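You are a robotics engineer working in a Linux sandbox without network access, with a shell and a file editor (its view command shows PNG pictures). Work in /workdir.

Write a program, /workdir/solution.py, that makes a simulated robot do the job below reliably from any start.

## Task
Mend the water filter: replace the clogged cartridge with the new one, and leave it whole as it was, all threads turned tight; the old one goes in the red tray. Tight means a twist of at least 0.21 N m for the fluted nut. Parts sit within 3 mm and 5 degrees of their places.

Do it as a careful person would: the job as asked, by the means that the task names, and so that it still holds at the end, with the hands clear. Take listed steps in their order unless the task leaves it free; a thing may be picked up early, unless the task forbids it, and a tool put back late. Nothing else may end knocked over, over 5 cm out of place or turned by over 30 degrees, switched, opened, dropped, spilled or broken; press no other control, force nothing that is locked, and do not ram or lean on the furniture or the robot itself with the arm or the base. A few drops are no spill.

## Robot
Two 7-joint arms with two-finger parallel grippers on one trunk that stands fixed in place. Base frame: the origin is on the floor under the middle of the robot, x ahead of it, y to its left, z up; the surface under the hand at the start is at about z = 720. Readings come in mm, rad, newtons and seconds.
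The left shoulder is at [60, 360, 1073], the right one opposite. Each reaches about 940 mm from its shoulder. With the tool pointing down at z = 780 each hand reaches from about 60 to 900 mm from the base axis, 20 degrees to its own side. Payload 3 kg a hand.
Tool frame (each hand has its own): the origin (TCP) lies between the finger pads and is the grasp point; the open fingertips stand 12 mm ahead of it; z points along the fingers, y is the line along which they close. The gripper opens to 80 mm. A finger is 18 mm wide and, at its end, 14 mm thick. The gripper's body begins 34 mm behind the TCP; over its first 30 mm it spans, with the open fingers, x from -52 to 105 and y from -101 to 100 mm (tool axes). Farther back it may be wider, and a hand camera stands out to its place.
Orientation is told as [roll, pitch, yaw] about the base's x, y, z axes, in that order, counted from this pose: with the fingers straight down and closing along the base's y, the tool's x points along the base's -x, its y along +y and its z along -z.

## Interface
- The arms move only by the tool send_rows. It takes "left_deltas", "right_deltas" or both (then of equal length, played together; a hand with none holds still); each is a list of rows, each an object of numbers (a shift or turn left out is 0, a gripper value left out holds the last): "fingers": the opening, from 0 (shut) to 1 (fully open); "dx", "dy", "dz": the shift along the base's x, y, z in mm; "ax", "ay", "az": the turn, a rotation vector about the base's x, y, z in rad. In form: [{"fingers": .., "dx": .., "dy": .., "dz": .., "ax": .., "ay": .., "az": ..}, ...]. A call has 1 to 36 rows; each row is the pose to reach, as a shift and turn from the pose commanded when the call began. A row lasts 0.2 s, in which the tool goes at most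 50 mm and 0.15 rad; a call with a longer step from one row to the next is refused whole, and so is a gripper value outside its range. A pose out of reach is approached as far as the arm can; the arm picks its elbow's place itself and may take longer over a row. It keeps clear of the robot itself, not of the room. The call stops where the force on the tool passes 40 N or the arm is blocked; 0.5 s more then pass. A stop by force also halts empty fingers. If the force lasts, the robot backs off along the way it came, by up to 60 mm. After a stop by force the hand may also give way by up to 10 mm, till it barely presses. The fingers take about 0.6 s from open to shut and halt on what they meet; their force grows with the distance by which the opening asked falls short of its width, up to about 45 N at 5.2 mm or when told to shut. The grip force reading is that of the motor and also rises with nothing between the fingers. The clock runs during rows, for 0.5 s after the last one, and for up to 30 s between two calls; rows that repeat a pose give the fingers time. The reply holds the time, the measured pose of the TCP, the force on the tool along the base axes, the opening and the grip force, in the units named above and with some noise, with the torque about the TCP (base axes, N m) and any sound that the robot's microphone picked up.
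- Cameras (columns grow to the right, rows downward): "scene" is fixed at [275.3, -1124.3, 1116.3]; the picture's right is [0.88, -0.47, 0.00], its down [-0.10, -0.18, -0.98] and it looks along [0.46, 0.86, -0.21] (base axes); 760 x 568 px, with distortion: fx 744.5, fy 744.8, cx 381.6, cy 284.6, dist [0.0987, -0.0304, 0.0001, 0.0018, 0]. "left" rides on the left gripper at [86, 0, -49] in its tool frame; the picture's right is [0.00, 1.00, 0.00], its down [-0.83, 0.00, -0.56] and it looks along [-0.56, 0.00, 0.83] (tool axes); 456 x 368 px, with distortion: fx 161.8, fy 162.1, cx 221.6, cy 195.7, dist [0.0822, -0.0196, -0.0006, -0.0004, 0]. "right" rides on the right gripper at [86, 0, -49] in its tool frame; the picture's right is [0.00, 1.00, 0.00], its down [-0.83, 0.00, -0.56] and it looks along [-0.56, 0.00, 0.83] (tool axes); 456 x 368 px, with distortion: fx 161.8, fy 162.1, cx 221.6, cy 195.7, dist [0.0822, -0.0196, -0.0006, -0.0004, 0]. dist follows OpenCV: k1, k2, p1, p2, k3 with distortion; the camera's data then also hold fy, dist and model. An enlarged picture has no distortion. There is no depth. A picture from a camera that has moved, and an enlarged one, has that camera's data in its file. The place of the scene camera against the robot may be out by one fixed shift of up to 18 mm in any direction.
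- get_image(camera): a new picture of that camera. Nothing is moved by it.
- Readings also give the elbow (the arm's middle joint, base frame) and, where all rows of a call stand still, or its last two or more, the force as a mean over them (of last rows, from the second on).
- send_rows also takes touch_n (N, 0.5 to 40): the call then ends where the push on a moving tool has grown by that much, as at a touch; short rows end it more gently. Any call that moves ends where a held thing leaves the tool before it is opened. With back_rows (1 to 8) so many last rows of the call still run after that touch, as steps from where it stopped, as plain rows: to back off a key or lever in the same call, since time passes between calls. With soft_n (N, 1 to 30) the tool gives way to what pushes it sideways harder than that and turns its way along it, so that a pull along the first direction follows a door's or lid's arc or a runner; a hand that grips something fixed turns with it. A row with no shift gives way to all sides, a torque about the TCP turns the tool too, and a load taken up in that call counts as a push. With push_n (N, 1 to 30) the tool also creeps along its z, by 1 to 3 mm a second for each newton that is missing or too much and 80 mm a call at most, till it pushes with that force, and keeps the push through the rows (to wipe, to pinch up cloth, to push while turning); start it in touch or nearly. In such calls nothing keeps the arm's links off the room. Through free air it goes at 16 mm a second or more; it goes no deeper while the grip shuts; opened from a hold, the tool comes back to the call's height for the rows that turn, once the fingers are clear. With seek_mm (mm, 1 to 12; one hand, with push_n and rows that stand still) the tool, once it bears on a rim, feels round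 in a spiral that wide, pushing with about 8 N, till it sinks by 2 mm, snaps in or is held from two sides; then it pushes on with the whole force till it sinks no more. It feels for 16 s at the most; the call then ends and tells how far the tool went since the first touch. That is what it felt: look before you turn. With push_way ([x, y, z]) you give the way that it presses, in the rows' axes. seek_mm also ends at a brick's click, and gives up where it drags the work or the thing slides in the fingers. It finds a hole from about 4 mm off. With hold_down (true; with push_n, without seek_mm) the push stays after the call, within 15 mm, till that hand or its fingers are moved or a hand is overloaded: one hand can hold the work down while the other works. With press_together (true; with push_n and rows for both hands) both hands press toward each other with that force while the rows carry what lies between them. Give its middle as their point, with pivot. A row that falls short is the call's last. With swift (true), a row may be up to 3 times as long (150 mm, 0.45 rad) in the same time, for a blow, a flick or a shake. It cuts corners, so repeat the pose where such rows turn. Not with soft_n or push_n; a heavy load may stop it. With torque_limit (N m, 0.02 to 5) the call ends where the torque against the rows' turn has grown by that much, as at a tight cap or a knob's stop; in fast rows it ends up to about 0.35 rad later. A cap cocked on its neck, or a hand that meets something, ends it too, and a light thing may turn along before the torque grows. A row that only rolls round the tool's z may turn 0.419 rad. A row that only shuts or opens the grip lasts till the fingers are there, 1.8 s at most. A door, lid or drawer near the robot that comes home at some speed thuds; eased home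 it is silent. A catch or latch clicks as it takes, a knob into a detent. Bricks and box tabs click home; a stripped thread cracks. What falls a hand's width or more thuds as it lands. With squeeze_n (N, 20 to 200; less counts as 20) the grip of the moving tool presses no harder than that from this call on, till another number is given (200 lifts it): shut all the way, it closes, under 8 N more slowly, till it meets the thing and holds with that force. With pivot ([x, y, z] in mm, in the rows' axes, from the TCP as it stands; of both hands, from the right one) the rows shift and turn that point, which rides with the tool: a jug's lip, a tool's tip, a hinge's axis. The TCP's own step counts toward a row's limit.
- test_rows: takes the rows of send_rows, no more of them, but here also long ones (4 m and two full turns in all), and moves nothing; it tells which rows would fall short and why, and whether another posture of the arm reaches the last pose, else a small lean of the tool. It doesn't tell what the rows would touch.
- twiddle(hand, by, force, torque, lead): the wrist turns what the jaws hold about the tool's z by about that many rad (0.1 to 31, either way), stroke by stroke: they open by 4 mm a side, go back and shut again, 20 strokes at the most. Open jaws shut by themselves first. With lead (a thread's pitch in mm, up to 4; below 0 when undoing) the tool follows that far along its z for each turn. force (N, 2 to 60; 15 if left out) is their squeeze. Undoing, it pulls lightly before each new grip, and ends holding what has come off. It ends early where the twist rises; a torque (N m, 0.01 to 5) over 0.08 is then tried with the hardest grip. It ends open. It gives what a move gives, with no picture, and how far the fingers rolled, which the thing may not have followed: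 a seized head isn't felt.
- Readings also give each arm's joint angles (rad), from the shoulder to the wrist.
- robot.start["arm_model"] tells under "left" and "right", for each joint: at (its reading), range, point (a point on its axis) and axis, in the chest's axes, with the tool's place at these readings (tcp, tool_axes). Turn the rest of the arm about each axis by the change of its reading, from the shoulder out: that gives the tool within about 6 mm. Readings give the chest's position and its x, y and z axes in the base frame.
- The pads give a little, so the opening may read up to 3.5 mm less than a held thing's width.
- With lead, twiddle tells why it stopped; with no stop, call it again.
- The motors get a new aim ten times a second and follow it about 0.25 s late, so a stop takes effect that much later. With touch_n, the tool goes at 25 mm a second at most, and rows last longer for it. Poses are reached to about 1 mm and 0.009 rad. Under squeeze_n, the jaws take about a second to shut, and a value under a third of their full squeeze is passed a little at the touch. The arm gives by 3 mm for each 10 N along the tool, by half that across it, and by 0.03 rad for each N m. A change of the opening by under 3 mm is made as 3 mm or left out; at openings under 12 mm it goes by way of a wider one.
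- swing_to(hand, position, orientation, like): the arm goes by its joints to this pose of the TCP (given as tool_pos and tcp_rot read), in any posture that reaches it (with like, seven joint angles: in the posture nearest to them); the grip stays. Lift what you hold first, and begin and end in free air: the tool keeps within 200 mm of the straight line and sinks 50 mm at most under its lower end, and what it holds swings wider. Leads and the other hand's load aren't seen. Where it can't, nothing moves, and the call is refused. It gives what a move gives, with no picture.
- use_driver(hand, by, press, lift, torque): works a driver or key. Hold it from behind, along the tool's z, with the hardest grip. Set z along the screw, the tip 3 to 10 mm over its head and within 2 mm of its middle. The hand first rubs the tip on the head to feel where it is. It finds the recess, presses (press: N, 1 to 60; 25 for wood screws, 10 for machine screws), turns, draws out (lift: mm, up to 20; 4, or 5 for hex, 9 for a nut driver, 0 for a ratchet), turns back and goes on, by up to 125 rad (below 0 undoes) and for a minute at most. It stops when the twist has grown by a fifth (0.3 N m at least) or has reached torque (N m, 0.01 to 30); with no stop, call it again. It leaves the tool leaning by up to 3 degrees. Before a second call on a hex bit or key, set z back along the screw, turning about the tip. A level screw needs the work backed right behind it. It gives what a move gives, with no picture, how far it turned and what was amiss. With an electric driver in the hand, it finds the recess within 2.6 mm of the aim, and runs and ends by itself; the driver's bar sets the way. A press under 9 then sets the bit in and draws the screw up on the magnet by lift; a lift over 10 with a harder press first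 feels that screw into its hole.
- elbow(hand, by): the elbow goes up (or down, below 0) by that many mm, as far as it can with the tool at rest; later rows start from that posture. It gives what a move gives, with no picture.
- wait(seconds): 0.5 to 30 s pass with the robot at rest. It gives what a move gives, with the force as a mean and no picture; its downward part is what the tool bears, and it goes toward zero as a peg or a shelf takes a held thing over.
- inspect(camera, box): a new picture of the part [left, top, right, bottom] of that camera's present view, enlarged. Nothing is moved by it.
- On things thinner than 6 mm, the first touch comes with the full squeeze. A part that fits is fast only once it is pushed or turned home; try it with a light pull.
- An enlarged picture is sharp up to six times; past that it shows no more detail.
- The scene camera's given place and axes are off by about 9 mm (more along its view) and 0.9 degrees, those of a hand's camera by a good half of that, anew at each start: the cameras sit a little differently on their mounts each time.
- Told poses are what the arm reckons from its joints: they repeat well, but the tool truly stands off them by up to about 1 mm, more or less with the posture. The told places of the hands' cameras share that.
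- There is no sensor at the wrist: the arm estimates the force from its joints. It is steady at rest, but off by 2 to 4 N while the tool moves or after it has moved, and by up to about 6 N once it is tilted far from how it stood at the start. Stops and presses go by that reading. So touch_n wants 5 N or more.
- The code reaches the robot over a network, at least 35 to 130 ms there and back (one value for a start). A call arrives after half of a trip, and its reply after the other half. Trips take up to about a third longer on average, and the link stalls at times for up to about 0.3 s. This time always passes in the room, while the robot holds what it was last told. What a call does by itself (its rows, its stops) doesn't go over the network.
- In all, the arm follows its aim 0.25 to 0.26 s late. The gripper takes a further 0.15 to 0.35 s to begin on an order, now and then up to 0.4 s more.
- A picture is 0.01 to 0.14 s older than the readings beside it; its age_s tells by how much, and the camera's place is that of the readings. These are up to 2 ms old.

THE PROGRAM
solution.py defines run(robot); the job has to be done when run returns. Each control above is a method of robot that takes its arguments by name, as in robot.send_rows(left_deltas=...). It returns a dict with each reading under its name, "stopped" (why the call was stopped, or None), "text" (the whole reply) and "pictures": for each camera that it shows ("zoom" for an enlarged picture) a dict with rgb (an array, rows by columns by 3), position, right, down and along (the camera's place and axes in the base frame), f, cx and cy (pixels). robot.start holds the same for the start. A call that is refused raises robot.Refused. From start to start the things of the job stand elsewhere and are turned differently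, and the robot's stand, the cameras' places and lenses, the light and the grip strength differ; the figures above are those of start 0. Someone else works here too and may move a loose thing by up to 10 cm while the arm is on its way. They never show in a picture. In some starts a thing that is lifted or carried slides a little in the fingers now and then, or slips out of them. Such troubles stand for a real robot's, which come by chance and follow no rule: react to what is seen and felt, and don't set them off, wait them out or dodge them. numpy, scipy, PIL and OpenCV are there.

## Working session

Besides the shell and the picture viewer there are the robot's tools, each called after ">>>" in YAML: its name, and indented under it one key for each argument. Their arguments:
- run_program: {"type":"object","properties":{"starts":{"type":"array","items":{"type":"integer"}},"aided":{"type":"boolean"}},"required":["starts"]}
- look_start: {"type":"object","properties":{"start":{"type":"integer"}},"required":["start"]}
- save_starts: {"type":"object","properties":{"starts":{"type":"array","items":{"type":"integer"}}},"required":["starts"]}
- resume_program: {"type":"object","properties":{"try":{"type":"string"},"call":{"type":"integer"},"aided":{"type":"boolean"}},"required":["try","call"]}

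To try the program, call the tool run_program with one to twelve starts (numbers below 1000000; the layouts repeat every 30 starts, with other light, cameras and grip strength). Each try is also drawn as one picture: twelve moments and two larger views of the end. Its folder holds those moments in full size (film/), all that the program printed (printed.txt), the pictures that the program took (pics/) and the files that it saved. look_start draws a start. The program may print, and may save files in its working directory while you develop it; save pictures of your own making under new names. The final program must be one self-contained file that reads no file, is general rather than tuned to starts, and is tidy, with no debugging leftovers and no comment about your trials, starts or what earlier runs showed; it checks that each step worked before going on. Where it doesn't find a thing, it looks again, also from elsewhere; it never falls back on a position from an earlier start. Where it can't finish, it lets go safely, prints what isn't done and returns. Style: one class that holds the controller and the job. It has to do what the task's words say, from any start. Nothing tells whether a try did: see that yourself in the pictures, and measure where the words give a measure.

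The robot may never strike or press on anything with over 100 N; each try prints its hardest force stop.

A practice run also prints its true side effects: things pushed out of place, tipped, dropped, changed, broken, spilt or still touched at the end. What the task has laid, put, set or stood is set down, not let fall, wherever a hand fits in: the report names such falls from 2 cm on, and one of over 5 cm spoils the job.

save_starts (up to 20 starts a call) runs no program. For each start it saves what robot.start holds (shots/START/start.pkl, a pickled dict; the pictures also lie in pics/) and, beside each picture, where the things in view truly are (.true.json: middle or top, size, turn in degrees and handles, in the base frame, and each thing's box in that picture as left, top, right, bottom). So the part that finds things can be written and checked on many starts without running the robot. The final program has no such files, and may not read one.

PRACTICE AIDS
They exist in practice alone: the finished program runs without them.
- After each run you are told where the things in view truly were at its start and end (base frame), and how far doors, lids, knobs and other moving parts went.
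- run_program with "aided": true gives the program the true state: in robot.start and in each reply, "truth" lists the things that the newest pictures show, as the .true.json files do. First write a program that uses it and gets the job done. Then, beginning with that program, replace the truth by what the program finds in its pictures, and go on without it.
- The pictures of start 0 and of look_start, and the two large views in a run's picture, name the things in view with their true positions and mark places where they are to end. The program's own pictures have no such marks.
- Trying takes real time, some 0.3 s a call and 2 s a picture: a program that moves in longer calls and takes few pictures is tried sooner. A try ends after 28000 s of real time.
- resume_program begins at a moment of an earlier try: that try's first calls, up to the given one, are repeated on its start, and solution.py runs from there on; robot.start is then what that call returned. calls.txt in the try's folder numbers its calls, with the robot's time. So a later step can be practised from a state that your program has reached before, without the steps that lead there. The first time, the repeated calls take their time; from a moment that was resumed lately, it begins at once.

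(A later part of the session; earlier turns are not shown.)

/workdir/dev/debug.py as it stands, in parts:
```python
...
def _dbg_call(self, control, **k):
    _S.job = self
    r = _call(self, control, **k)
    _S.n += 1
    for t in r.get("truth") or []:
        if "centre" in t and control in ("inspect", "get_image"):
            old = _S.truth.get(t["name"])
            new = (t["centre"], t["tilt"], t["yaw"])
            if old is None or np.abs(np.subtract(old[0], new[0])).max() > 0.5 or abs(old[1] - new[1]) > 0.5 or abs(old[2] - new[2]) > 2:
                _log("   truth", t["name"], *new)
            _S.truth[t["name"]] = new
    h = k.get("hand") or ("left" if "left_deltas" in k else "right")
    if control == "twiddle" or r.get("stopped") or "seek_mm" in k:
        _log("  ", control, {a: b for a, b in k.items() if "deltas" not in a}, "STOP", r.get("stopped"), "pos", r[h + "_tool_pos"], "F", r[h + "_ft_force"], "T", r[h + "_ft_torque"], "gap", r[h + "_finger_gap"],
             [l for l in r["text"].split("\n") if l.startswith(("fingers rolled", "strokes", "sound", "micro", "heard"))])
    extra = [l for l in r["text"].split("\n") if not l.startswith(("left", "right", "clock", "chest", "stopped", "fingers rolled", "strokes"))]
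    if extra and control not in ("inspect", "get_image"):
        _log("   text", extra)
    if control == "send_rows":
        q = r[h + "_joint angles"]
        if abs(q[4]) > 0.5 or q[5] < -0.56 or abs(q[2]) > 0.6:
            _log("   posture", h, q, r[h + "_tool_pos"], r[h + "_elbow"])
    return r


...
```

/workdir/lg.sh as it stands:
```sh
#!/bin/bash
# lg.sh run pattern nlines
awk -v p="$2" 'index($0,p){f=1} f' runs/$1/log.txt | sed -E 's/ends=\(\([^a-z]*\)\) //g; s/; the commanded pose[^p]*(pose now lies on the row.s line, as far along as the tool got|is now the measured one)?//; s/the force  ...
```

>>> run_program:
  starts: [1,3,4,6,8,10,12,14,15,16]
  aided: true

```text
start 1: the program ran to its end; ended at 843 s after 309 calls; force stops 1, the hardest at 53 N; side effects: none; picture: runs/014_start1/film.png
truly, at the start (base frame, mm): water filter base middle [737.0, 3.0, 802.0], turned -61.0 degrees; new cartridge middle [909.0, 130.0, 762.0], turned -104.0 degrees; sealing cap middle [715.0, 14.0, 840.0], turned -61.0 degrees; clear filter housing middle [715.0, 14.0, 810.0], turned -61.0 degrees; fluted nut middle [715.0, 14.0, 880.0], turned -61.0 degrees; clogged cartridge middle [715.0, 14.0, 790.0], turned -61.0 degrees; scrap top [838.0, -334.0, 724.0], turned -63.0 degrees
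truly, at the end (base frame, mm): water filter base middle [737.0, 3.0, 802.0], turned -61.0 degrees; new cartridge middle [715.0, 14.0, 790.0], turned -116.0 degrees; sealing cap middle [715.0, 14.0, 840.0], turned -40.0 degrees; clear filter housing middle [715.0, 14.0, 810.0], turned -57.0 degrees; fluted nut middle [715.0, 14.0, 880.0], turned 82.0 degrees; clogged cartridge middle [836.0, -336.0, 766.0], turned -89.0 degrees; scrap top [838.0, -334.0, 724.0], turned -63.0 degrees
464s #172 sight_part: the sealing cap is not where it was
493s #187 sight_part: a move of the right hand failed (stopped in row 2 (right hand): the force on the tool passed its limit at 53 N (the readings are from after the stop); the commanded pose is now the measured one)

start 3: the program ran to its end; ended at 812 s after 291 calls; force stops 0; side effects: none; picture: runs/014_start3/film.png
truly, at the start (base frame, mm): water filter base middle [776.0, -49.0, 802.0], turned -55.0 degrees; new cartridge middle [762.0, 216.0, 762.0], turned 99.0 degrees; sealing cap middle [754.0, -40.0, 840.0], turned -55.0 degrees; clear filter housing middle [754.0, -40.0, 810.0], turned -55.0 degrees; fluted nut middle [754.0, -40.0, 880.0], turned -55.0 degrees; clogged cartridge middle [754.0, -40.0, 790.0], turned -55.0 degrees; scrap top [707.0, -292.0, 724.0], turned -61.0 degrees; red tray middle [707.0, -292.0, 735.0], turned -61.0 degrees
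truly, at the end (base frame, mm): water filter base middle [776.0, -49.0, 802.0], turned -55.0 degrees; new cartridge middle [754.0, -41.0, 790.0], turned 82.0 degrees; sealing cap middle [754.0, -40.0, 840.0], turned -44.0 degrees; clear filter housing middle [755.0, -40.0, 810.0], turned -54.0 degrees; fluted nut middle [754.0, -40.0, 880.0], turned 113.0 degrees; clogged cartridge middle [691.0, -264.0, 766.0], turned -68.0 degrees; scrap top [707.0, -292.0, 724.0], turned -61.0 degrees; red tray middle [707.0, -292.0, 735.0], turned -61.0 degrees

start 4: the program ran to its end; ended at 581 s after 220 calls; force stops 0; side effects: wf housing is still touched; picture: runs/014_start4/film.png
truly, at the start (base frame, mm): water filter base middle [774.0, 23.0, 802.0], turned -99.0 degrees; new cartridge middle [780.0, 348.0, 762.0], turned 137.0 degrees; sealing cap middle [764.0, 45.0, 840.0], turned -99.0 degrees; clear filter housing middle [764.0, 45.0, 810.0], turned -99.0 degrees; fluted nut middle [764.0, 45.0, 880.0], turned -99.0 degrees; clogged cartridge middle [764.0, 45.0, 790.0], turned -99.0 degrees; scrap top [686.0, -281.0, 724.0], turned -62.0 degrees; red tray middle [686.0, -281.0, 735.0], turned -62.0 degrees
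truly, at the end (base frame, mm): water filter base middle [774.0, 23.0, 802.0], turned -99.0 degrees; new cartridge middle [780.0, 348.0, 762.0], turned 137.0 degrees; sealing cap middle [764.0, 45.0, 840.0], turned -99.0 degrees; clear filter housing middle [538.0, -400.0, 1019.0], turned -120.0 degrees; fluted nut middle [660.0, 138.0, 728.0], turned -88.0 degrees; clogged cartridge middle [764.0, 45.0, 790.0], turned -99.0 degrees; scrap top [686.0, -281.0, 724.0], turned -62.0 degrees; red tray middle [686.0, -281.0, 735.0], turned -62.0 degrees
324s #82 set_down: the place for the housing is not as it was
359s #101 set_down: the place for the housing is not as it was
394s #120 set_down: the place for the housing is not as it was
429s #139 set_down: the place for the housing is not as it was
464s #158 set_down: the place for the housing is not as it was
499s #177 set_down: the place for the housing is not as it was
534s #196 set_down: the place for the housing is not as it was
569s #215 set_down: the place for the housing is not as it was
Stopped: the place for the housing is not as it was. Not done: housing to the table, sealing cap to the table, clogged cartridge to the tray, new cartridge to the rod, sealing cap to the rod, housing to the rod, fluted nut to the rod
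576s #218 set_down: the place for the housing is not as it was

start 6: the program ran to its end; ended at 1236 s after 323 calls; force stops 0; side effects: none; picture: runs/014_start6/film.png
truly, at the start (base frame, mm): water filter base middle [753.0, 95.0, 802.0], turned -105.0 degrees; new cartridge middle [796.0, 254.0, 762.0], turned -137.0 degrees; sealing cap middle [746.0, 118.0, 840.0], turned -105.0 degrees; clear filter housing middle [746.0, 118.0, 810.0], turned -105.0 degrees; fluted nut middle [746.0, 118.0, 880.0], turned -105.0 degrees; clogged cartridge middle [746.0, 118.0, 790.0], turned -105.0 degrees; scrap top [721.0, -152.0, 724.0], turned -96.0 degrees; red tray middle [721.0, -152.0, 735.0], turned -96.0 degrees
truly, at the end (base frame, mm): water filter base middle [754.0, 95.0, 802.0], turned -104.0 degrees; new cartridge middle [746.0, 117.0, 790.0], turned -147.0 degrees; sealing cap middle [746.0, 118.0, 840.0], turned -103.0 degrees; clear filter housing middle [746.0, 118.0, 810.0], turned -104.0 degrees; fluted nut middle [746.0, 118.0, 880.0], turned -107.0 degrees; clogged cartridge middle [723.0, -152.0, 766.0], turned -123.0 degrees; scrap top [721.0, -152.0, 724.0], turned -96.0 degrees
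755s #254 tighten: the nut did not become tight

start 8: the program ran to its end; ended at 714 s after 288 calls; force stops 0; side effects: none; picture: runs/014_start8/film.png
truly, at the start (base frame, mm): water filter base middle [797.0, -57.0, 802.0], turned -65.0 degrees; new cartridge middle [643.0, 1.0, 762.0], turned 7.0 degrees; sealing cap middle [776.0, -44.0, 840.0], turned -65.0 degrees; clear filter housing middle [776.0, -44.0, 810.0], turned -65.0 degrees; fluted nut middle [776.0, -44.0, 880.0], turned -65.0 degrees; clogged cartridge middle [776.0, -44.0, 790.0], turned -65.0 degrees; scrap top [763.0, -513.0, 724.0], turned -126.0 degrees
truly, at the end (base frame, mm): water filter base middle [797.0, -57.0, 802.0], turned -65.0 degrees; new cartridge middle [643.0, 1.0, 762.0], turned 7.0 degrees; sealing cap middle [776.0, -43.0, 840.0], turned -65.0 degrees; clear filter housing middle [776.0, -44.0, 810.0], turned -65.0 degrees; fluted nut middle [599.0, -296.0, 728.0], turned 27.0 degrees; clogged cartridge middle [776.0, -44.0, 790.0], turned -65.0 degrees; scrap top [763.0, -513.0, 724.0], turned -126.0 degrees; red tray middle [763.0, -513.0, 735.0], turned -126.0 degrees
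273s #60 set_down: a move of the right hand failed (the held thing left the tool)
370s #114 take: the hand met something over the fluted nut
424s #141 take: the hand met something over the fluted nut
480s #170 take: the hand met something over the fluted nut
536s #199 take: the hand met something over the fluted nut
592s #228 take: the hand met something over the fluted nut
650s #257 take: the hand met something over the fluted nut
706s #285 take: the hand met something over the fluted nut
Stopped: the hand met something over the fluted nut. Not done: fluted nut to the table, housing to the table, sealing cap to the table, clogged cartridge to the tray, new cartridge to the rod, sealing cap to the rod, housing to the rod, fluted nut to the rod

start 10: the program ran to its end; ended at 621 s after 289 calls; force stops 6, the hardest at 70 N; side effects: none; picture: runs/014_start10/film.png
truly, at the start (base frame, mm): water filter base middle [810.0, 67.0, 802.0], turned -94.0 degrees; new cartridge middle [813.0, 270.0, 762.0], turned -16.0 degrees; sealing cap middle [798.0, 88.0, 840.0], turned -94.0 degrees; clear filter housing middle [798.0, 88.0, 810.0], turned -94.0 degrees; fluted nut middle [798.0, 88.0, 880.0], turned -94.0 degrees; clogged cartridge middle [798.0, 88.0, 790.0], turned -94.0 degrees; scrap top [727.0, -355.0, 724.0], turned -128.0 degrees; red tray middle [727.0, -355.0, 735.0], turned -128.0 degrees
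truly, at the end (base frame, mm): water filter base middle [810.0, 67.0, 802.0], turned -94.0 degrees; new cartridge middle [813.0, 270.0, 762.0], turned -16.0 degrees; sealing cap middle [645.0, 321.0, 727.0], turned 154.0 degrees; clear filter housing middle [670.0, 398.0, 782.0], turned -72.0 degrees; fluted nut middle [660.0, 124.0, 728.0], turned -89.0 degrees; clogged cartridge middle [798.0, 88.0, 790.0], turned -94.0 degrees; scrap top [727.0, -355.0, 724.0], turned -128.0 degrees; red tray middle [727.0, -355.0, 735.0], turned -128.0 degrees
344s #103 set_down: a move of the left hand failed (the held thing left the tool)
390s #136 plan: no hand can move the sealing cap
428s #160 sight_part: a move of the left hand failed (stopped in row 5 (left hand): the force on the tool passed its limit at 53 N (the readings are from after the stop); the commanded pose is now the measured one)
428s #160 plan: no hand can move the sealing cap
465s #185 sight_part: a move of the left hand failed (stopped in row 5 (left hand): the force on the tool passed its limit at 58 N (the readings are from after the stop); the commanded pose is now the measured one)
465s #185 plan: no hand can move the sealing cap
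503s #210 sight_part: a move of the left hand failed (stopped in row 6 (left hand): the force on the tool passed its limit at 70 N (the readings are from after the stop); the commanded pose is now the measured one)
503s #210 plan: no hand can move the sealing cap
541s #236 sight_part: a move of the left hand failed (stopped in row 5 (left hand): the force on the tool passed its limit at 69 N (the readings are from after the stop); the commanded pose is now the measured one)
541s #236 plan: no hand can move the sealing cap
578s #261 sight_part: a move of the left hand failed (stopped in row 6 (left hand): the force on the tool passed its limit at 40 N (the readings are from after the stop); the commanded pose is now the measured one)
578s #261 plan: no hand can move the sealing cap
615s #286 sight_part: a move of the left hand failed (stopped in row 5 (left hand): the force on the tool passed its limit at 40 N (the readings are from after the stop); the commanded pose is now the measured one)
615s #286 plan: no hand can move the sealing cap
Stopped: no hand can move the sealing cap. Not done: sealing cap to the table, clogged cartridge to the tray, new cartridge to the rod, sealing cap to the rod, housing to the rod, fluted nut to the rod

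start 12: the program ran to its end; ended at 1070 s after 445 calls; force stops 2, the hardest at 58 N; side effects: none; picture: runs/014_start12/film.png
truly, at the start (base frame, mm): water filter base middle [762.0, -116.0, 802.0], turned -131.0 degrees; new cartridge middle [859.0, 78.0, 762.0], turned -143.0 degrees; sealing cap middle [765.0, -92.0, 840.0], turned -131.0 degrees; clear filter housing middle [765.0, -92.0, 810.0], turned -131.0 degrees; fluted nut middle [765.0, -92.0, 880.0], turned -131.0 degrees; clogged cartridge middle [765.0, -92.0, 790.0], turned -131.0 degrees; scrap top [831.0, -425.0, 724.0], turned -105.0 degrees
truly, at the end (base frame, mm): water filter base middle [762.0, -116.0, 802.0], turned -131.0 degrees; new cartridge middle [765.0, -92.0, 790.0], turned -158.0 degrees; sealing cap middle [765.0, -92.0, 840.0], turned -104.0 degrees; clear filter housing middle [765.0, -92.0, 810.0], turned -136.0 degrees; fluted nut middle [765.0, -92.0, 880.0], turned 35.0 degrees; clogged cartridge middle [831.0, -426.0, 766.0], turned -169.0 degrees; scrap top [831.0, -425.0, 724.0], turned -105.0 degrees
313s #83 set_down: a move of the right hand failed (the held thing left the tool)
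348s #102 sight_part: a move of the right hand failed (stopped in row 2 (right hand): the force on the tool passed its limit at 58 N (the readings are from after the stop); the commanded pose is now the measured one)
581s #246 thread_on: a move of the right hand failed (the held thing left the tool)
600s #258 sight_part: a move of the right hand failed (stopped in row 7 (right hand): the force on the tool passed its limit at 40 N (the readings are from after the stop); the commanded pose is now the measured one)
754s #349 thread_on: the housing does not go over the rod

start 14: the program ran to its end; ended at 927 s after 357 calls; force stops 0; side effects: none; picture: runs/014_start14/film.png
truly, at the start (base frame, mm): water filter base middle [795.0, 66.0, 802.0], turned -97.0 degrees; new cartridge middle [663.0, 290.0, 762.0], turned 77.0 degrees; sealing cap middle [785.0, 88.0, 840.0], turned -97.0 degrees; clear filter housing middle [785.0, 88.0, 810.0], turned -97.0 degrees; fluted nut middle [785.0, 88.0, 880.0], turned -97.0 degrees; clogged cartridge middle [785.0, 88.0, 790.0], turned -97.0 degrees; scrap top [784.0, -360.0, 724.0], turned -78.0 degrees
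truly, at the end (base frame, mm): water filter base middle [795.0, 66.0, 802.0], turned -97.0 degrees; new cartridge middle [784.0, 88.0, 790.0], turned 54.0 degrees; sealing cap middle [785.0, 88.0, 840.0], turned -96.0 degrees; clear filter housing middle [784.0, 89.0, 810.0], turned -97.0 degrees; fluted nut middle [785.0, 88.0, 880.0], turned -139.0 degrees; clogged cartridge middle [785.0, -362.0, 766.0], turned -128.0 degrees; scrap top [784.0, -360.0, 724.0], turned -78.0 degrees; red tray middle [784.0, -360.0, 735.0], turned -78.0 degrees
395s #127 set_down: a move of the right hand failed (the held thing left the tool)
418s #141 sight_part: the new cartridge is not where it was
660s #285 thread_on: a move of the left hand failed (the held thing left the tool)

start 15: the program ran to its end; ended at 938 s after 378 calls; force stops 0; side effects: none; picture: runs/014_start15/film.png
truly, at the start (base frame, mm): water filter base middle [759.0, -41.0, 802.0], turned -46.0 degrees; new cartridge middle [820.0, 168.0, 762.0], turned -21.0 degrees; sealing cap middle [736.0, -35.0, 840.0], turned -46.0 degrees; clear filter housing middle [736.0, -35.0, 810.0], turned -46.0 degrees; fluted nut middle [736.0, -35.0, 880.0], turned -46.0 degrees; clogged cartridge middle [736.0, -35.0, 790.0], turned -46.0 degrees; scrap top [736.0, -313.0, 724.0], turned -74.0 degrees; red tray middle [736.0, -313.0, 735.0], turned -74.0 degrees
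truly, at the end (base frame, mm): water filter base middle [759.0, -41.0, 802.0], turned -46.0 degrees; new cartridge middle [736.0, -34.0, 790.0], turned -37.0 degrees; sealing cap middle [736.0, -35.0, 840.0], turned -50.0 degrees; clear filter housing middle [736.0, -35.0, 810.0], turned -42.0 degrees; fluted nut middle [736.0, -35.0, 880.0], turned 170.0 degrees; clogged cartridge middle [733.0, -351.0, 766.0], turned -70.0 degrees; scrap top [736.0, -313.0, 724.0], turned -74.0 degrees; red tray middle [736.0, -313.0, 735.0], turned -74.0 degrees
271s #62 set_down: a move of the right hand failed (the held thing left the tool)
481s #188 thread_on: a move of the left hand failed (the held thing left the tool)
497s #200 sight_part: the fluted nut is not where it was

start 16: the program ran to its end; ended at 1185 s after 642 calls; force stops 0; side effects: wf seal on the floor; picture: runs/014_start16/film.png
truly, at the start (base frame, mm): water filter base middle [738.0, 74.0, 802.0], turned -109.0 degrees; new cartridge middle [816.0, 236.0, 762.0], turned -128.0 degrees; sealing cap middle [733.0, 98.0, 840.0], turned -109.0 degrees; clear filter housing middle [733.0, 98.0, 810.0], turned -109.0 degrees; fluted nut middle [733.0, 98.0, 880.0], turned -109.0 degrees; clogged cartridge middle [733.0, 98.0, 790.0], turned -109.0 degrees; scrap top [783.0, -202.0, 724.0], turned -63.0 degrees; red tray middle [783.0, -202.0, 735.0], turned -63.0 degrees
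truly, at the end (base frame, mm): water filter base middle [738.0, 74.0, 802.0], turned -109.0 degrees; new cartridge middle [816.0, 236.0, 762.0], turned -128.0 degrees; sealing cap middle [874.0, 405.0, 7.0], turned -107.0 degrees; clear filter housing middle [675.0, -70.0, 782.0], turned -119.0 degrees; fluted nut middle [543.0, 150.0, 728.0], turned -110.0 degrees; clogged cartridge middle [733.0, 98.0, 790.0], turned -109.0 degrees; scrap top [783.0, -202.0, 724.0], turned -63.0 degrees
362s #106 set_down: a move of the left hand failed (the held thing left the tool)
468s #173 take: a move of the left hand failed (stopped in row 9 (left hand): the held thing left the tool; the commanded pose is now the measured one)
495s #191 sight_part: the fluted nut is not where it was
solution.py:1371: RuntimeWarning: invalid value encountered in arccos
  _log(f"   fit p{pic.n:03d}", what[-1], "foot", _short(r.foot), "d", _short(r.foot - foot), f"lean {np.degrees(np.arccos(min(1, r.axis[2]))):.1f} score {r.score:.2f}")
solution.py:929: RuntimeWarning: invalid value encountered in arccos
  swing = min(np.arccos(axis[2]), np.pi / 2)
solution.py:976: RuntimeWarning: invalid value encountered in arccos
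  for pitch in np.radians(settings.stood) - min(np.arccos(axis[2]), np.pi / 2):
724s #346 set_down: a move of the left hand failed (stopped in row 3 (left hand): the held thing left the tool; the commanded pose is now the measured one)
812s #404 search: the sealing cap was not found
905s #464 search: the sealing cap was not found
1000s #525 search: the sealing cap was not found
1090s #583 search: the sealing cap was not found
1180s #640 search: the sealing cap was not found
Stopped: the sealing cap was not found. Not done: sealing cap to the table, clogged cartridge to the tray, new cartridge to the rod, sealing cap to the rod, housing to the rod, fluted nut to the rod
```

```bash
cd /workdir; ./lg.sh 014_start1 "bring (cap,rod)" 32 170 | grep -v "lean [89]"; echo; ./lg.sh 014_start10 "#136" 30 170 | grep -v "lean [89]" | head -24;  echo; ./lg.sh 014_start4 "bring (housing" 12 170
```

```text
[458s #168] bring (cap,rod)
[458s #168] plan (cap,rod) -> {site=rod spot=[715.8 13.9 833.0] angles=[0.00 0.00] merit=160.00 margin=30.00} 
[458s #168] take (cap,{hand=left start=[0.00 0.00] margin=30.00})
[458s #168] sight_part (left,cap,[0.00 0.00])
[464s #172]    truth sealing cap [720.0, 170.0, 727.0] 0 -56.0
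[464s #172]    fit p172 cap foot [648.2 143.5 720.1] d [4.1 3.78 0.33] lean 0.0 score 0.23
[464s #172] !! sight_part the sealing cap is not where it was
[464s #172] get_clear ()
[469s #174] take_stock ()
[469s #174] find_base ()
[482s #183] sight_part (right,nut,[0.00 0.00])
[493s #187]    send_rows {} STOP row 2 (right hand): the force on the tool passed its limit at 53 N (the readings are from after the stop)pos [590.4, -40.9, 787.4] F [0.6
[493s #187]    text ['stops so far: 1, the hardest at 53 N']
[493s #187] !! sight_part a move of the right hand failed (row 2 (right hand): the force on the tool passed its limit at 53 N (the readings are from after the stop)
[493s #187] sight_part (right,housing,[0.00 0.00])
[495s #188]    text ['stops so far: 1, the hardest at 53 N']
[497s #189]    text ['stops so far: 1, the hardest at 53 N']
[498s #190]    text ['stops so far: 1, the hardest at 53 N']
[498s #191]    truth clear filter housing [645.0, -145.0, 782.0] 0 -71.0
[498s #191]    fit p191 housing foot [645.4 -147.0 720.0] d [1.23 -1.54 0.12] lean 0.0 score 0.78
[498s #191] sight_part (right,old,[0.00 0.00])
[499s #192]    text ['stops so far: 1, the hardest at 53 N']
[502s #193]    text ['stops so far: 1, the hardest at 53 N']
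[504s #194]    text ['stops so far: 1, the hardest at 53 N']
[504s #195]    fit p195 new foot [835.9 -337.8 724.0] d [-0.43 -0.17 -0.01] lean 0.0 score 0.89
[504s #195] bring (cap,rod)
[504s #195] search (cap)
[505s #196]    text ['stops so far: 1, the hardest at 53 N']
[509s #197]    text ['stops so far: 1, the hardest at 53 N']
[512s #198]    text ['stops so far: 1, the hardest at 53 N']
[512s #199]    fit p199 cap foot [715.1 17.1 829.9] d [-0.96 3.32 -27.1] lean 0.0 score 0.31
[514s #200]    text ['stops so far: 1, the hardest at 53 N']

[390s #136]    fit p136 cap foot [645.3 321.4 724.5] d [-1.67 0.28 4.5] lean 0.0 score 0.57
[390s #136]    fit p136 cap foot [645.1 321.4 733.9] d [-0.93 0.24 -0.11] lean 180.0 score 0.94
[390s #136] !! plan no hand can move the sealing cap
[390s #136] get_clear ()
[394s #137] take_stock ()
[394s #137] find_base ()
[406s #146] sight_part (left,new,[0.00 0.00])
[410s #149]    fit p149 new foot [812.8 271.2 720.4] d [0.14 0.10 -0.21] lean 0.0 score 0.92
[410s #149] sight_part (left,nut,[0.00 0.00])
[417s #153]    fit p153 nut foot [660.3 124.4 719.8] d [-0.16 -0.20 -0.20] lean 0.0 score 0.92
[417s #153] sight_part (left,housing,[0.00 0.00])
[423s #157]    fit p157 housing foot [660.2 395.8 720.2] d [-0.06 -0.05 0.04] lean 0.0 score 0.79
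[423s #157] sight_part (left,cap,[0.00 0.00])
[428s #160]    send_rows {} STOP row 5 (left hand): the force on the tool passed its limit at 53 N (the readings are from after the stop)pos [645.7, 321.7, 840.0] F [-0.7
[428s #160]    text ['stops so far: 1, the hardest at 53 N']
[428s #160] !! sight_part a move of the left hand failed (row 5 (left hand): the force on the tool passed its limit at 53 N (the readings are from after the stop)
[428s #160] bring (cap,table)
[428s #160] !! plan no hand can move the sealing cap

[296s #69] bring (housing,table)
[296s #69] plan (housing,table) -> {site=table spot=[660.0 -115.0 720.0] angles=[0.17 0.00] merit=985.84 margin=30.00} 
[296s #69] take (housing,{hand=right start=[0.17 0.00] margin=30.00})
[308s #73]    fit p073 stack foot [765.2 45.2 719.5] d [0.39 -0.98 -0.48] lean 0.0 score 0.70
[308s #74]    fit p074 housing foot [765.1 45.1 747.6] d [-0.16 -0.04 -4.9] lean 0.0 score 0.71
[312s #76] feel_down (right,[764.1 44.6 870.5],0) -> -0.07 
[319s #79] set_down (housing,{site=table spot=[660.0 -115.0 720.0] angles=[0.17 0.00] merit=985.84 margin=30.00})
[324s #82]    truth clear filter housing [660.0, -115.0, 827.0] 0 -99.0
[324s #82] !! set_down the place for the housing is not as it was
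[324s #82] get_clear ()
[327s #83] take_stock ()
[327s #83] find_base ()
```

```bash
cd /workdir; sed -i 's/l.startswith(("left", "right", "clock", "chest", "stopped", "fingers rolled", "strokes"))/l.startswith(("left", "right", "clock", "chest", "stop", "fingers rolled", "strokes"))/' dev/debug.py; sed -i 's/| cut -c1/| grep -v "stops so far" | cut -c1/' lg.sh;  ./lg.sh 014_start8 "FORCED" 90 170 | grep -v "score 0.[0-4]" | head -32; echo; ./lg.sh 014_start16 "FORCED" 400 190 | grep -v "score 0.[0-4]\|sight_part\|find_base\|take_stock\|get_clear\|housing\|nut" | head -70
```

```text
[273s #60]    FORCED DROP ('nut', 'off') (1, 0.7) [739.1, -93.6, 912.3] 0.0
[273s #60] !! set_down a move of the right hand failed (the held thing left the tool)
[273s #60] get_clear ()
[275s #61] take_stock ()
[275s #61] find_base ()
[282s #64]    truth sealing cap [776.0, -43.0, 840.0] 0 -65.0
[282s #64]    truth fluted nut [648.0, -225.0, 728.0] 180 33.0
[289s #70] sight_part (left,new,[0.00 0.00])
[299s #74]    fit p074 new foot [642.9 1.04 721.3] d [-0.20 0.57 -0.26] lean 0.0 score 0.93
[299s #74] bring (nut,table)
[299s #74] search (nut)
[319s #84] identify (nut,[643.4 -227.2 745.0])
[321s #87]    fit p087 nut foot [645.6 -224.8 720.7] d [-0.64 0.12 0.70] lean 0.0 score 0.59
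[321s #87]    fit p087 nut foot [649.2 -223.8 733.3] d [1.71 0.71 -3.74] lean 180.0 score 0.88
[321s #87]    fit p087 nut foot [636.9 -213.0 734.9] d [-0.29 5.3 0.13] lean 88.2 score 0.52
[321s #87]    fit p087 nut foot [644.3 -228.4 735.1] d [-2.58 6.7 0.28] lean 93.1 score 0.50
[321s #87]    fit p087 nut foot [635.8 -227.0 726.3] d [-2.13 0.10 -0.29] lean 41.0 score 0.53
[321s #87]    fit p087 nut foot [642.7 -233.9 726.8] d [-0.29 -1.75 0.28] lean 40.4 score 0.50
[321s #87]    fit p087 nut foot [649.1 -229.5 726.5] d [-0.68 0.78 -0.00] lean 36.7 score 0.51
[321s #87] plan (nut,table) -> {site=table spot=[600.0 -295.0 720.0] angles=[0.00 0.00] merit=186.14 margin=30.00} 
[321s #87] take (nut,{hand=right start=[0.00 0.00] axis=[0.00 0.00 -1.00] margin=30.00})
[321s #87] sight_part (right,nut,[0.00 0.00])
[331s #90]    fit p090 nut foot [650.0 -223.5 734.1] d [0.81 0.35 0.87] lean 180.0 score 0.87
[336s #94] feel_down (right,[650.0 -223.5 733.1],0) -> 0.67 
[342s #97] set_down (nut,{site=table spot=[600.0 -295.0 720.0] angles=[0.00 0.00] merit=186.14 margin=30.00})
[346s #100]    truth fluted nut [598.0, -296.0, 776.0] 180 27.0
[346s #101]    fit p101 nut foot [598.7 -295.0 783.8] d [-2.14 0.47 2.23] lean 178.9 score 0.86
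[346s #101] gauge_load ([0.00 0.00]) -> [0.01 0.00] {name=nut width=29.60 foot=[1.72 0.02 -2.56] axis=[0.02 -0.00 1.00] 
[350s #103]    send_rows {'touch_n': 6} STOP row 7 (right hand): TOUCHpos [601.1, -295.1, 734.1] F [0.1, 0.1, -0.3] T [0.02, -0.01, -0.16] gap 27.4 []
[350s #103] feel_down (right,[600.4 -294.8 734.5],7) -> -0.40 
[352s #105] sight_part (right,nut,[0.00 0.00])
[354s #107]    truth fluted nut [599.0, -296.0, 728.0] 180 27.0

[362s #106]    FORCED DROP ('cap', 'off') (2, 0.3) [633.9, 65.7, 920.9] 0.0
[362s #106] !! set_down a move of the left hand failed (the held thing left the tool)
[365s #109]    truth sealing cap [646.0, 134.0, 727.0] 180 43.0
[380s #119]    fit p119 new foot [815.7 236.2 720.9] d [-0.08 0.35 -0.25] lean 0.0 score 0.91
[396s #128] bring (cap,table)
[396s #128] search (cap)
[411s #137] identify (cap,[643.3 136.8 745.0])
[416s #141]    fit p141 cap foot [646.6 134.2 725.0] d [-2.61 0.58 5.0] lean 0.0 score 0.55
[416s #141]    fit p141 cap foot [646.5 134.3 734.4] d [-1.90 0.32 0.39] lean 180.0 score 0.92
[416s #141] plan (cap,table) -> {site=table spot=[615.0 350.0 720.0] angles=[0.00 0.00] merit=178.57 margin=19.72} 
[416s #141] take (cap,{hand=left start=[0.00 0.00] axis=[0.00 0.00 -1.00] margin=19.72})
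[424s #144]    fit p144 cap foot [646.4 134.5 734.7] d [-0.13 0.26 0.28] lean 180.0 score 0.92
[428s #148] feel_down (left,[646.4 134.5 736.7],0) -> -0.47 
[435s #151] set_down (cap,{site=table spot=[615.0 350.0 720.0] angles=[0.00 0.00] merit=178.57 margin=19.72})
[440s #154]    truth sealing cap [615.0, 349.0, 771.0] 180 64.0
[440s #155]    fit p155 cap foot [614.7 349.1 778.8] d [-0.00 -0.00 -0.18] lean 179.9 score 0.92
[440s #155] gauge_load ([0.00 0.00]) -> [0.00 0.00] {name=cap width=38 foot=[0.45 -0.36 1.71] axis=[0.00 -0.00 1.00] 
[443s #157]    send_rows {'touch_n': 6} STOP row 6 (left hand): TOUCHpos [615.6, 349.6, 736.4] F [1.2, 0.6, 0.5] T [-0.1, -0.2, -0.14] gap 34.7 []
[443s #157] feel_down (left,[615.1 349.5 735.7],7) -> 0.66 
[447s #161]    fit p161 cap foot [614.5 349.3 734.5] d [-0.10 0.14 0.51] lean 180.0 score 0.96
[447s #161] plan (cap,table) -> {site=table spot=[600.0 470.0 720.0] angles=[0.56 0.00] merit=569.81 margin=26.80} 
[447s #161] take (cap,{hand=left start=[-1.01 0.00] axis=[1.00 0.00 0.00] margin=30.00})
[456s #165]    fit p165 cap foot [615.1 348.7 734.5] d [0.59 -0.59 -0.07] lean 180.0 score 0.98
[461s #169]    send_rows {'touch_n': 6} STOP row 5 (left hand): TOUCHpos [621.9, 348.0, 740.6] F [1.7, 0.1, 1.0] T [-0.23, -0.22, 0.52] gap 55.6 []
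[462s #170] feel_down (left,[620.6 348.6 738.5],0) -> 1.83 
[468s #173]    send_rows {} STOP row 9 (left hand): the held thing left the toolpos [619.6, 348.6, 860.3] F [2.2, 0.6, -0.7] T [-0.47, 0.27, 0.37] gap 17.2 []
[468s #173] !! take a move of the left hand failed (row 9 (left hand): the held thing left the tool
[488s #187]    fit p187 new foot [816.1 236.2 721.0] d [0.31 -0.04 0.15] lean 0.0 score 0.91
[505s #196] bring (cap,table)
[527s #210] search (cap)
[540s #217] identify (cap,[639.1 438.5 745.0])
[544s #221]    fit p221 cap foot [643.6 447.0 724.9] d [-2.07 -0.24 4.9] lean 0.0 score 0.55
[544s #221]    fit p221 cap foot [643.4 447.0 734.2] d [-1.32 -0.06 0.24] lean 180.0 score 0.94
[544s #221] plan (cap,table) -> {site=table spot=[615.0 350.0 720.0] angles=[0.00 0.00] merit=188.86 margin=30.00} 
[544s #221] take (cap,{hand=left start=[0.00 0.00] axis=[0.00 0.00 -1.00] margin=30.00})
[551s #224]    fit p224 cap foot [643.2 447.2 734.7] d [-0.23 0.26 0.45] lean 180.0 score 0.97
[555s #228] feel_down (left,[643.2 447.2 736.7],0) -> 0.51 
[562s #231] set_down (cap,{site=table spot=[615.0 350.0 720.0] angles=[0.00 0.00] merit=188.86 margin=30.00})
[566s #234]    truth sealing cap [615.0, 350.0, 770.0] 180 29.0
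[566s #235]    fit p235 cap foot [615.0 349.7 777.7] d [-0.10 -0.22 0.00] lean 179.8 score 0.92
[566s #235] gauge_load ([0.00 0.00]) -> [0.00 0.00] {name=cap width=38 foot=[0.15 -0.37 2.50] axis=[0.01 0.00 1.00] 
[569s #237]    send_rows {'touch_n': 6} STOP row 6 (left hand): TOUCHpos [615.4, 350.0, 737.1] F [0.0, 0.6, 0.7] T [-0.17, -0.05, 0.08] gap 35.9 []
[569s #237] feel_down (left,[615.1 350.1 736.6],7) -> 0.53 
[573s #241]    truth sealing cap [615.0, 350.0, 727.0] 180 29.0
[573s #241]    fit p241 cap foot [615.3 349.8 734.5] d [0.38 0.05 0.40] lean nan score 0.96
[573s #241] plan (cap,table) -> {site=table spot=[630.0 200.0 720.0] angles=[0.00 0.00] merit=-185.80 margin=30.00} 
[573s #241] take (cap,{hand=left start=[0.00 0.00] axis=[0.00 0.00 -1.00] margin=30.00})
[575s #243]    fit p243 cap foot [615.5 349.8 734.5] d [0.16 -0.01 0.07] lean nan score 0.97
[580s #247] feel_down (left,[615.5 349.8 736.5],0) -> 0.47 
[586s #250] set_down (cap,{site=table spot=[630.0 200.0 720.0] angles=[0.00 0.00] merit=-185.80 margin=30.00})
[590s #253]    truth sealing cap [629.0, 200.0, 771.0] 180 14.0
[590s #254]    fit p254 cap foot [628.9 200.2 778.5] d [0.22 0.04 0.22] lean 179.6 score 0.92
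[590s #254] gauge_load ([0.00 0.00]) -> [-0.00 0.00] {name=cap width=38 foot=[0.53 -0.24 2.24] axis=[0.01 0.00 1.00] 
[594s #256]    send_rows {'touch_n': 6} STOP row 6 (left hand): TOUCHpos [629.9, 200.2, 736.8] F [0.2, 0.2, -0.6] T [-0.07, -0.04, -0.04] gap 35.8 []
[594s #256] feel_down (left,[629.5 200.3 736.3],7) -> 0.47 
[598s #260]    fit p260 cap foot [629.5 199.8 734.4] d [0.55 -0.43 0.28] lean nan score 0.96
[598s #260] plan (cap,table) -> {site=table spot=[630.0 200.0 720.0] angles=[0.00 0.00] merit=-185.80 margin=30.00} 
[598s #260] take (cap,{hand=left start=[0.00 0.00] axis=[0.00 0.00 -1.00] margin=30.00})
[601s #262]    fit p262 cap foot [629.4 199.8 734.5] d [-0.08 -0.03 0.11] lean nan score 0.96
[606s #266] feel_down (left,[629.4 199.8 736.5],0) -> -0.37 
[612s #269] set_down (cap,{site=table spot=[630.0 200.0 720.0] angles=[0.00 0.00] merit=-185.80 margin=30.00})
[614s #271]    truth sealing cap [630.0, 200.0, 771.0] 179 13.0
[614s #272]    fit p272 cap foot [629.8 200.0 779.1] d [-0.27 -0.53 -0.03] lean 179.5 score 0.93
[614s #272] gauge_load ([0.00 0.00]) -> [-0.00 0.00] {name=cap width=38 foot=[0.39 -0.39 1.65] 
[618s #274]    send_rows {'touch_n': 6} STOP row 7 (left hand): TOUCHpos [630.7, 199.8, 736.4] F [-0.1, 0.5, -1.5] T [-0.17, -0.26, 0.02] gap 35.8 []
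[618s #274] feel_down (left,[630.3 200.3 735.7],7) -> 0.69 
[622s #278]    truth sealing cap [630.0, 199.0, 727.0] 180 13.0
[622s #278]    fit p278 cap foot [630.3 199.5 734.4] d [0.48 -0.54 0.39] lean 180.0 score 0.96
[622s #278] plan (cap,table) -> {site=table spot=[615.0 350.0 720.0] angles=[0.00 0.00] merit=188.86 margin=30.00} 
[622s #278] take (cap,{hand=left start=[0.00 0.00] axis=[0.00 0.00 -1.00] margin=30.00})
```

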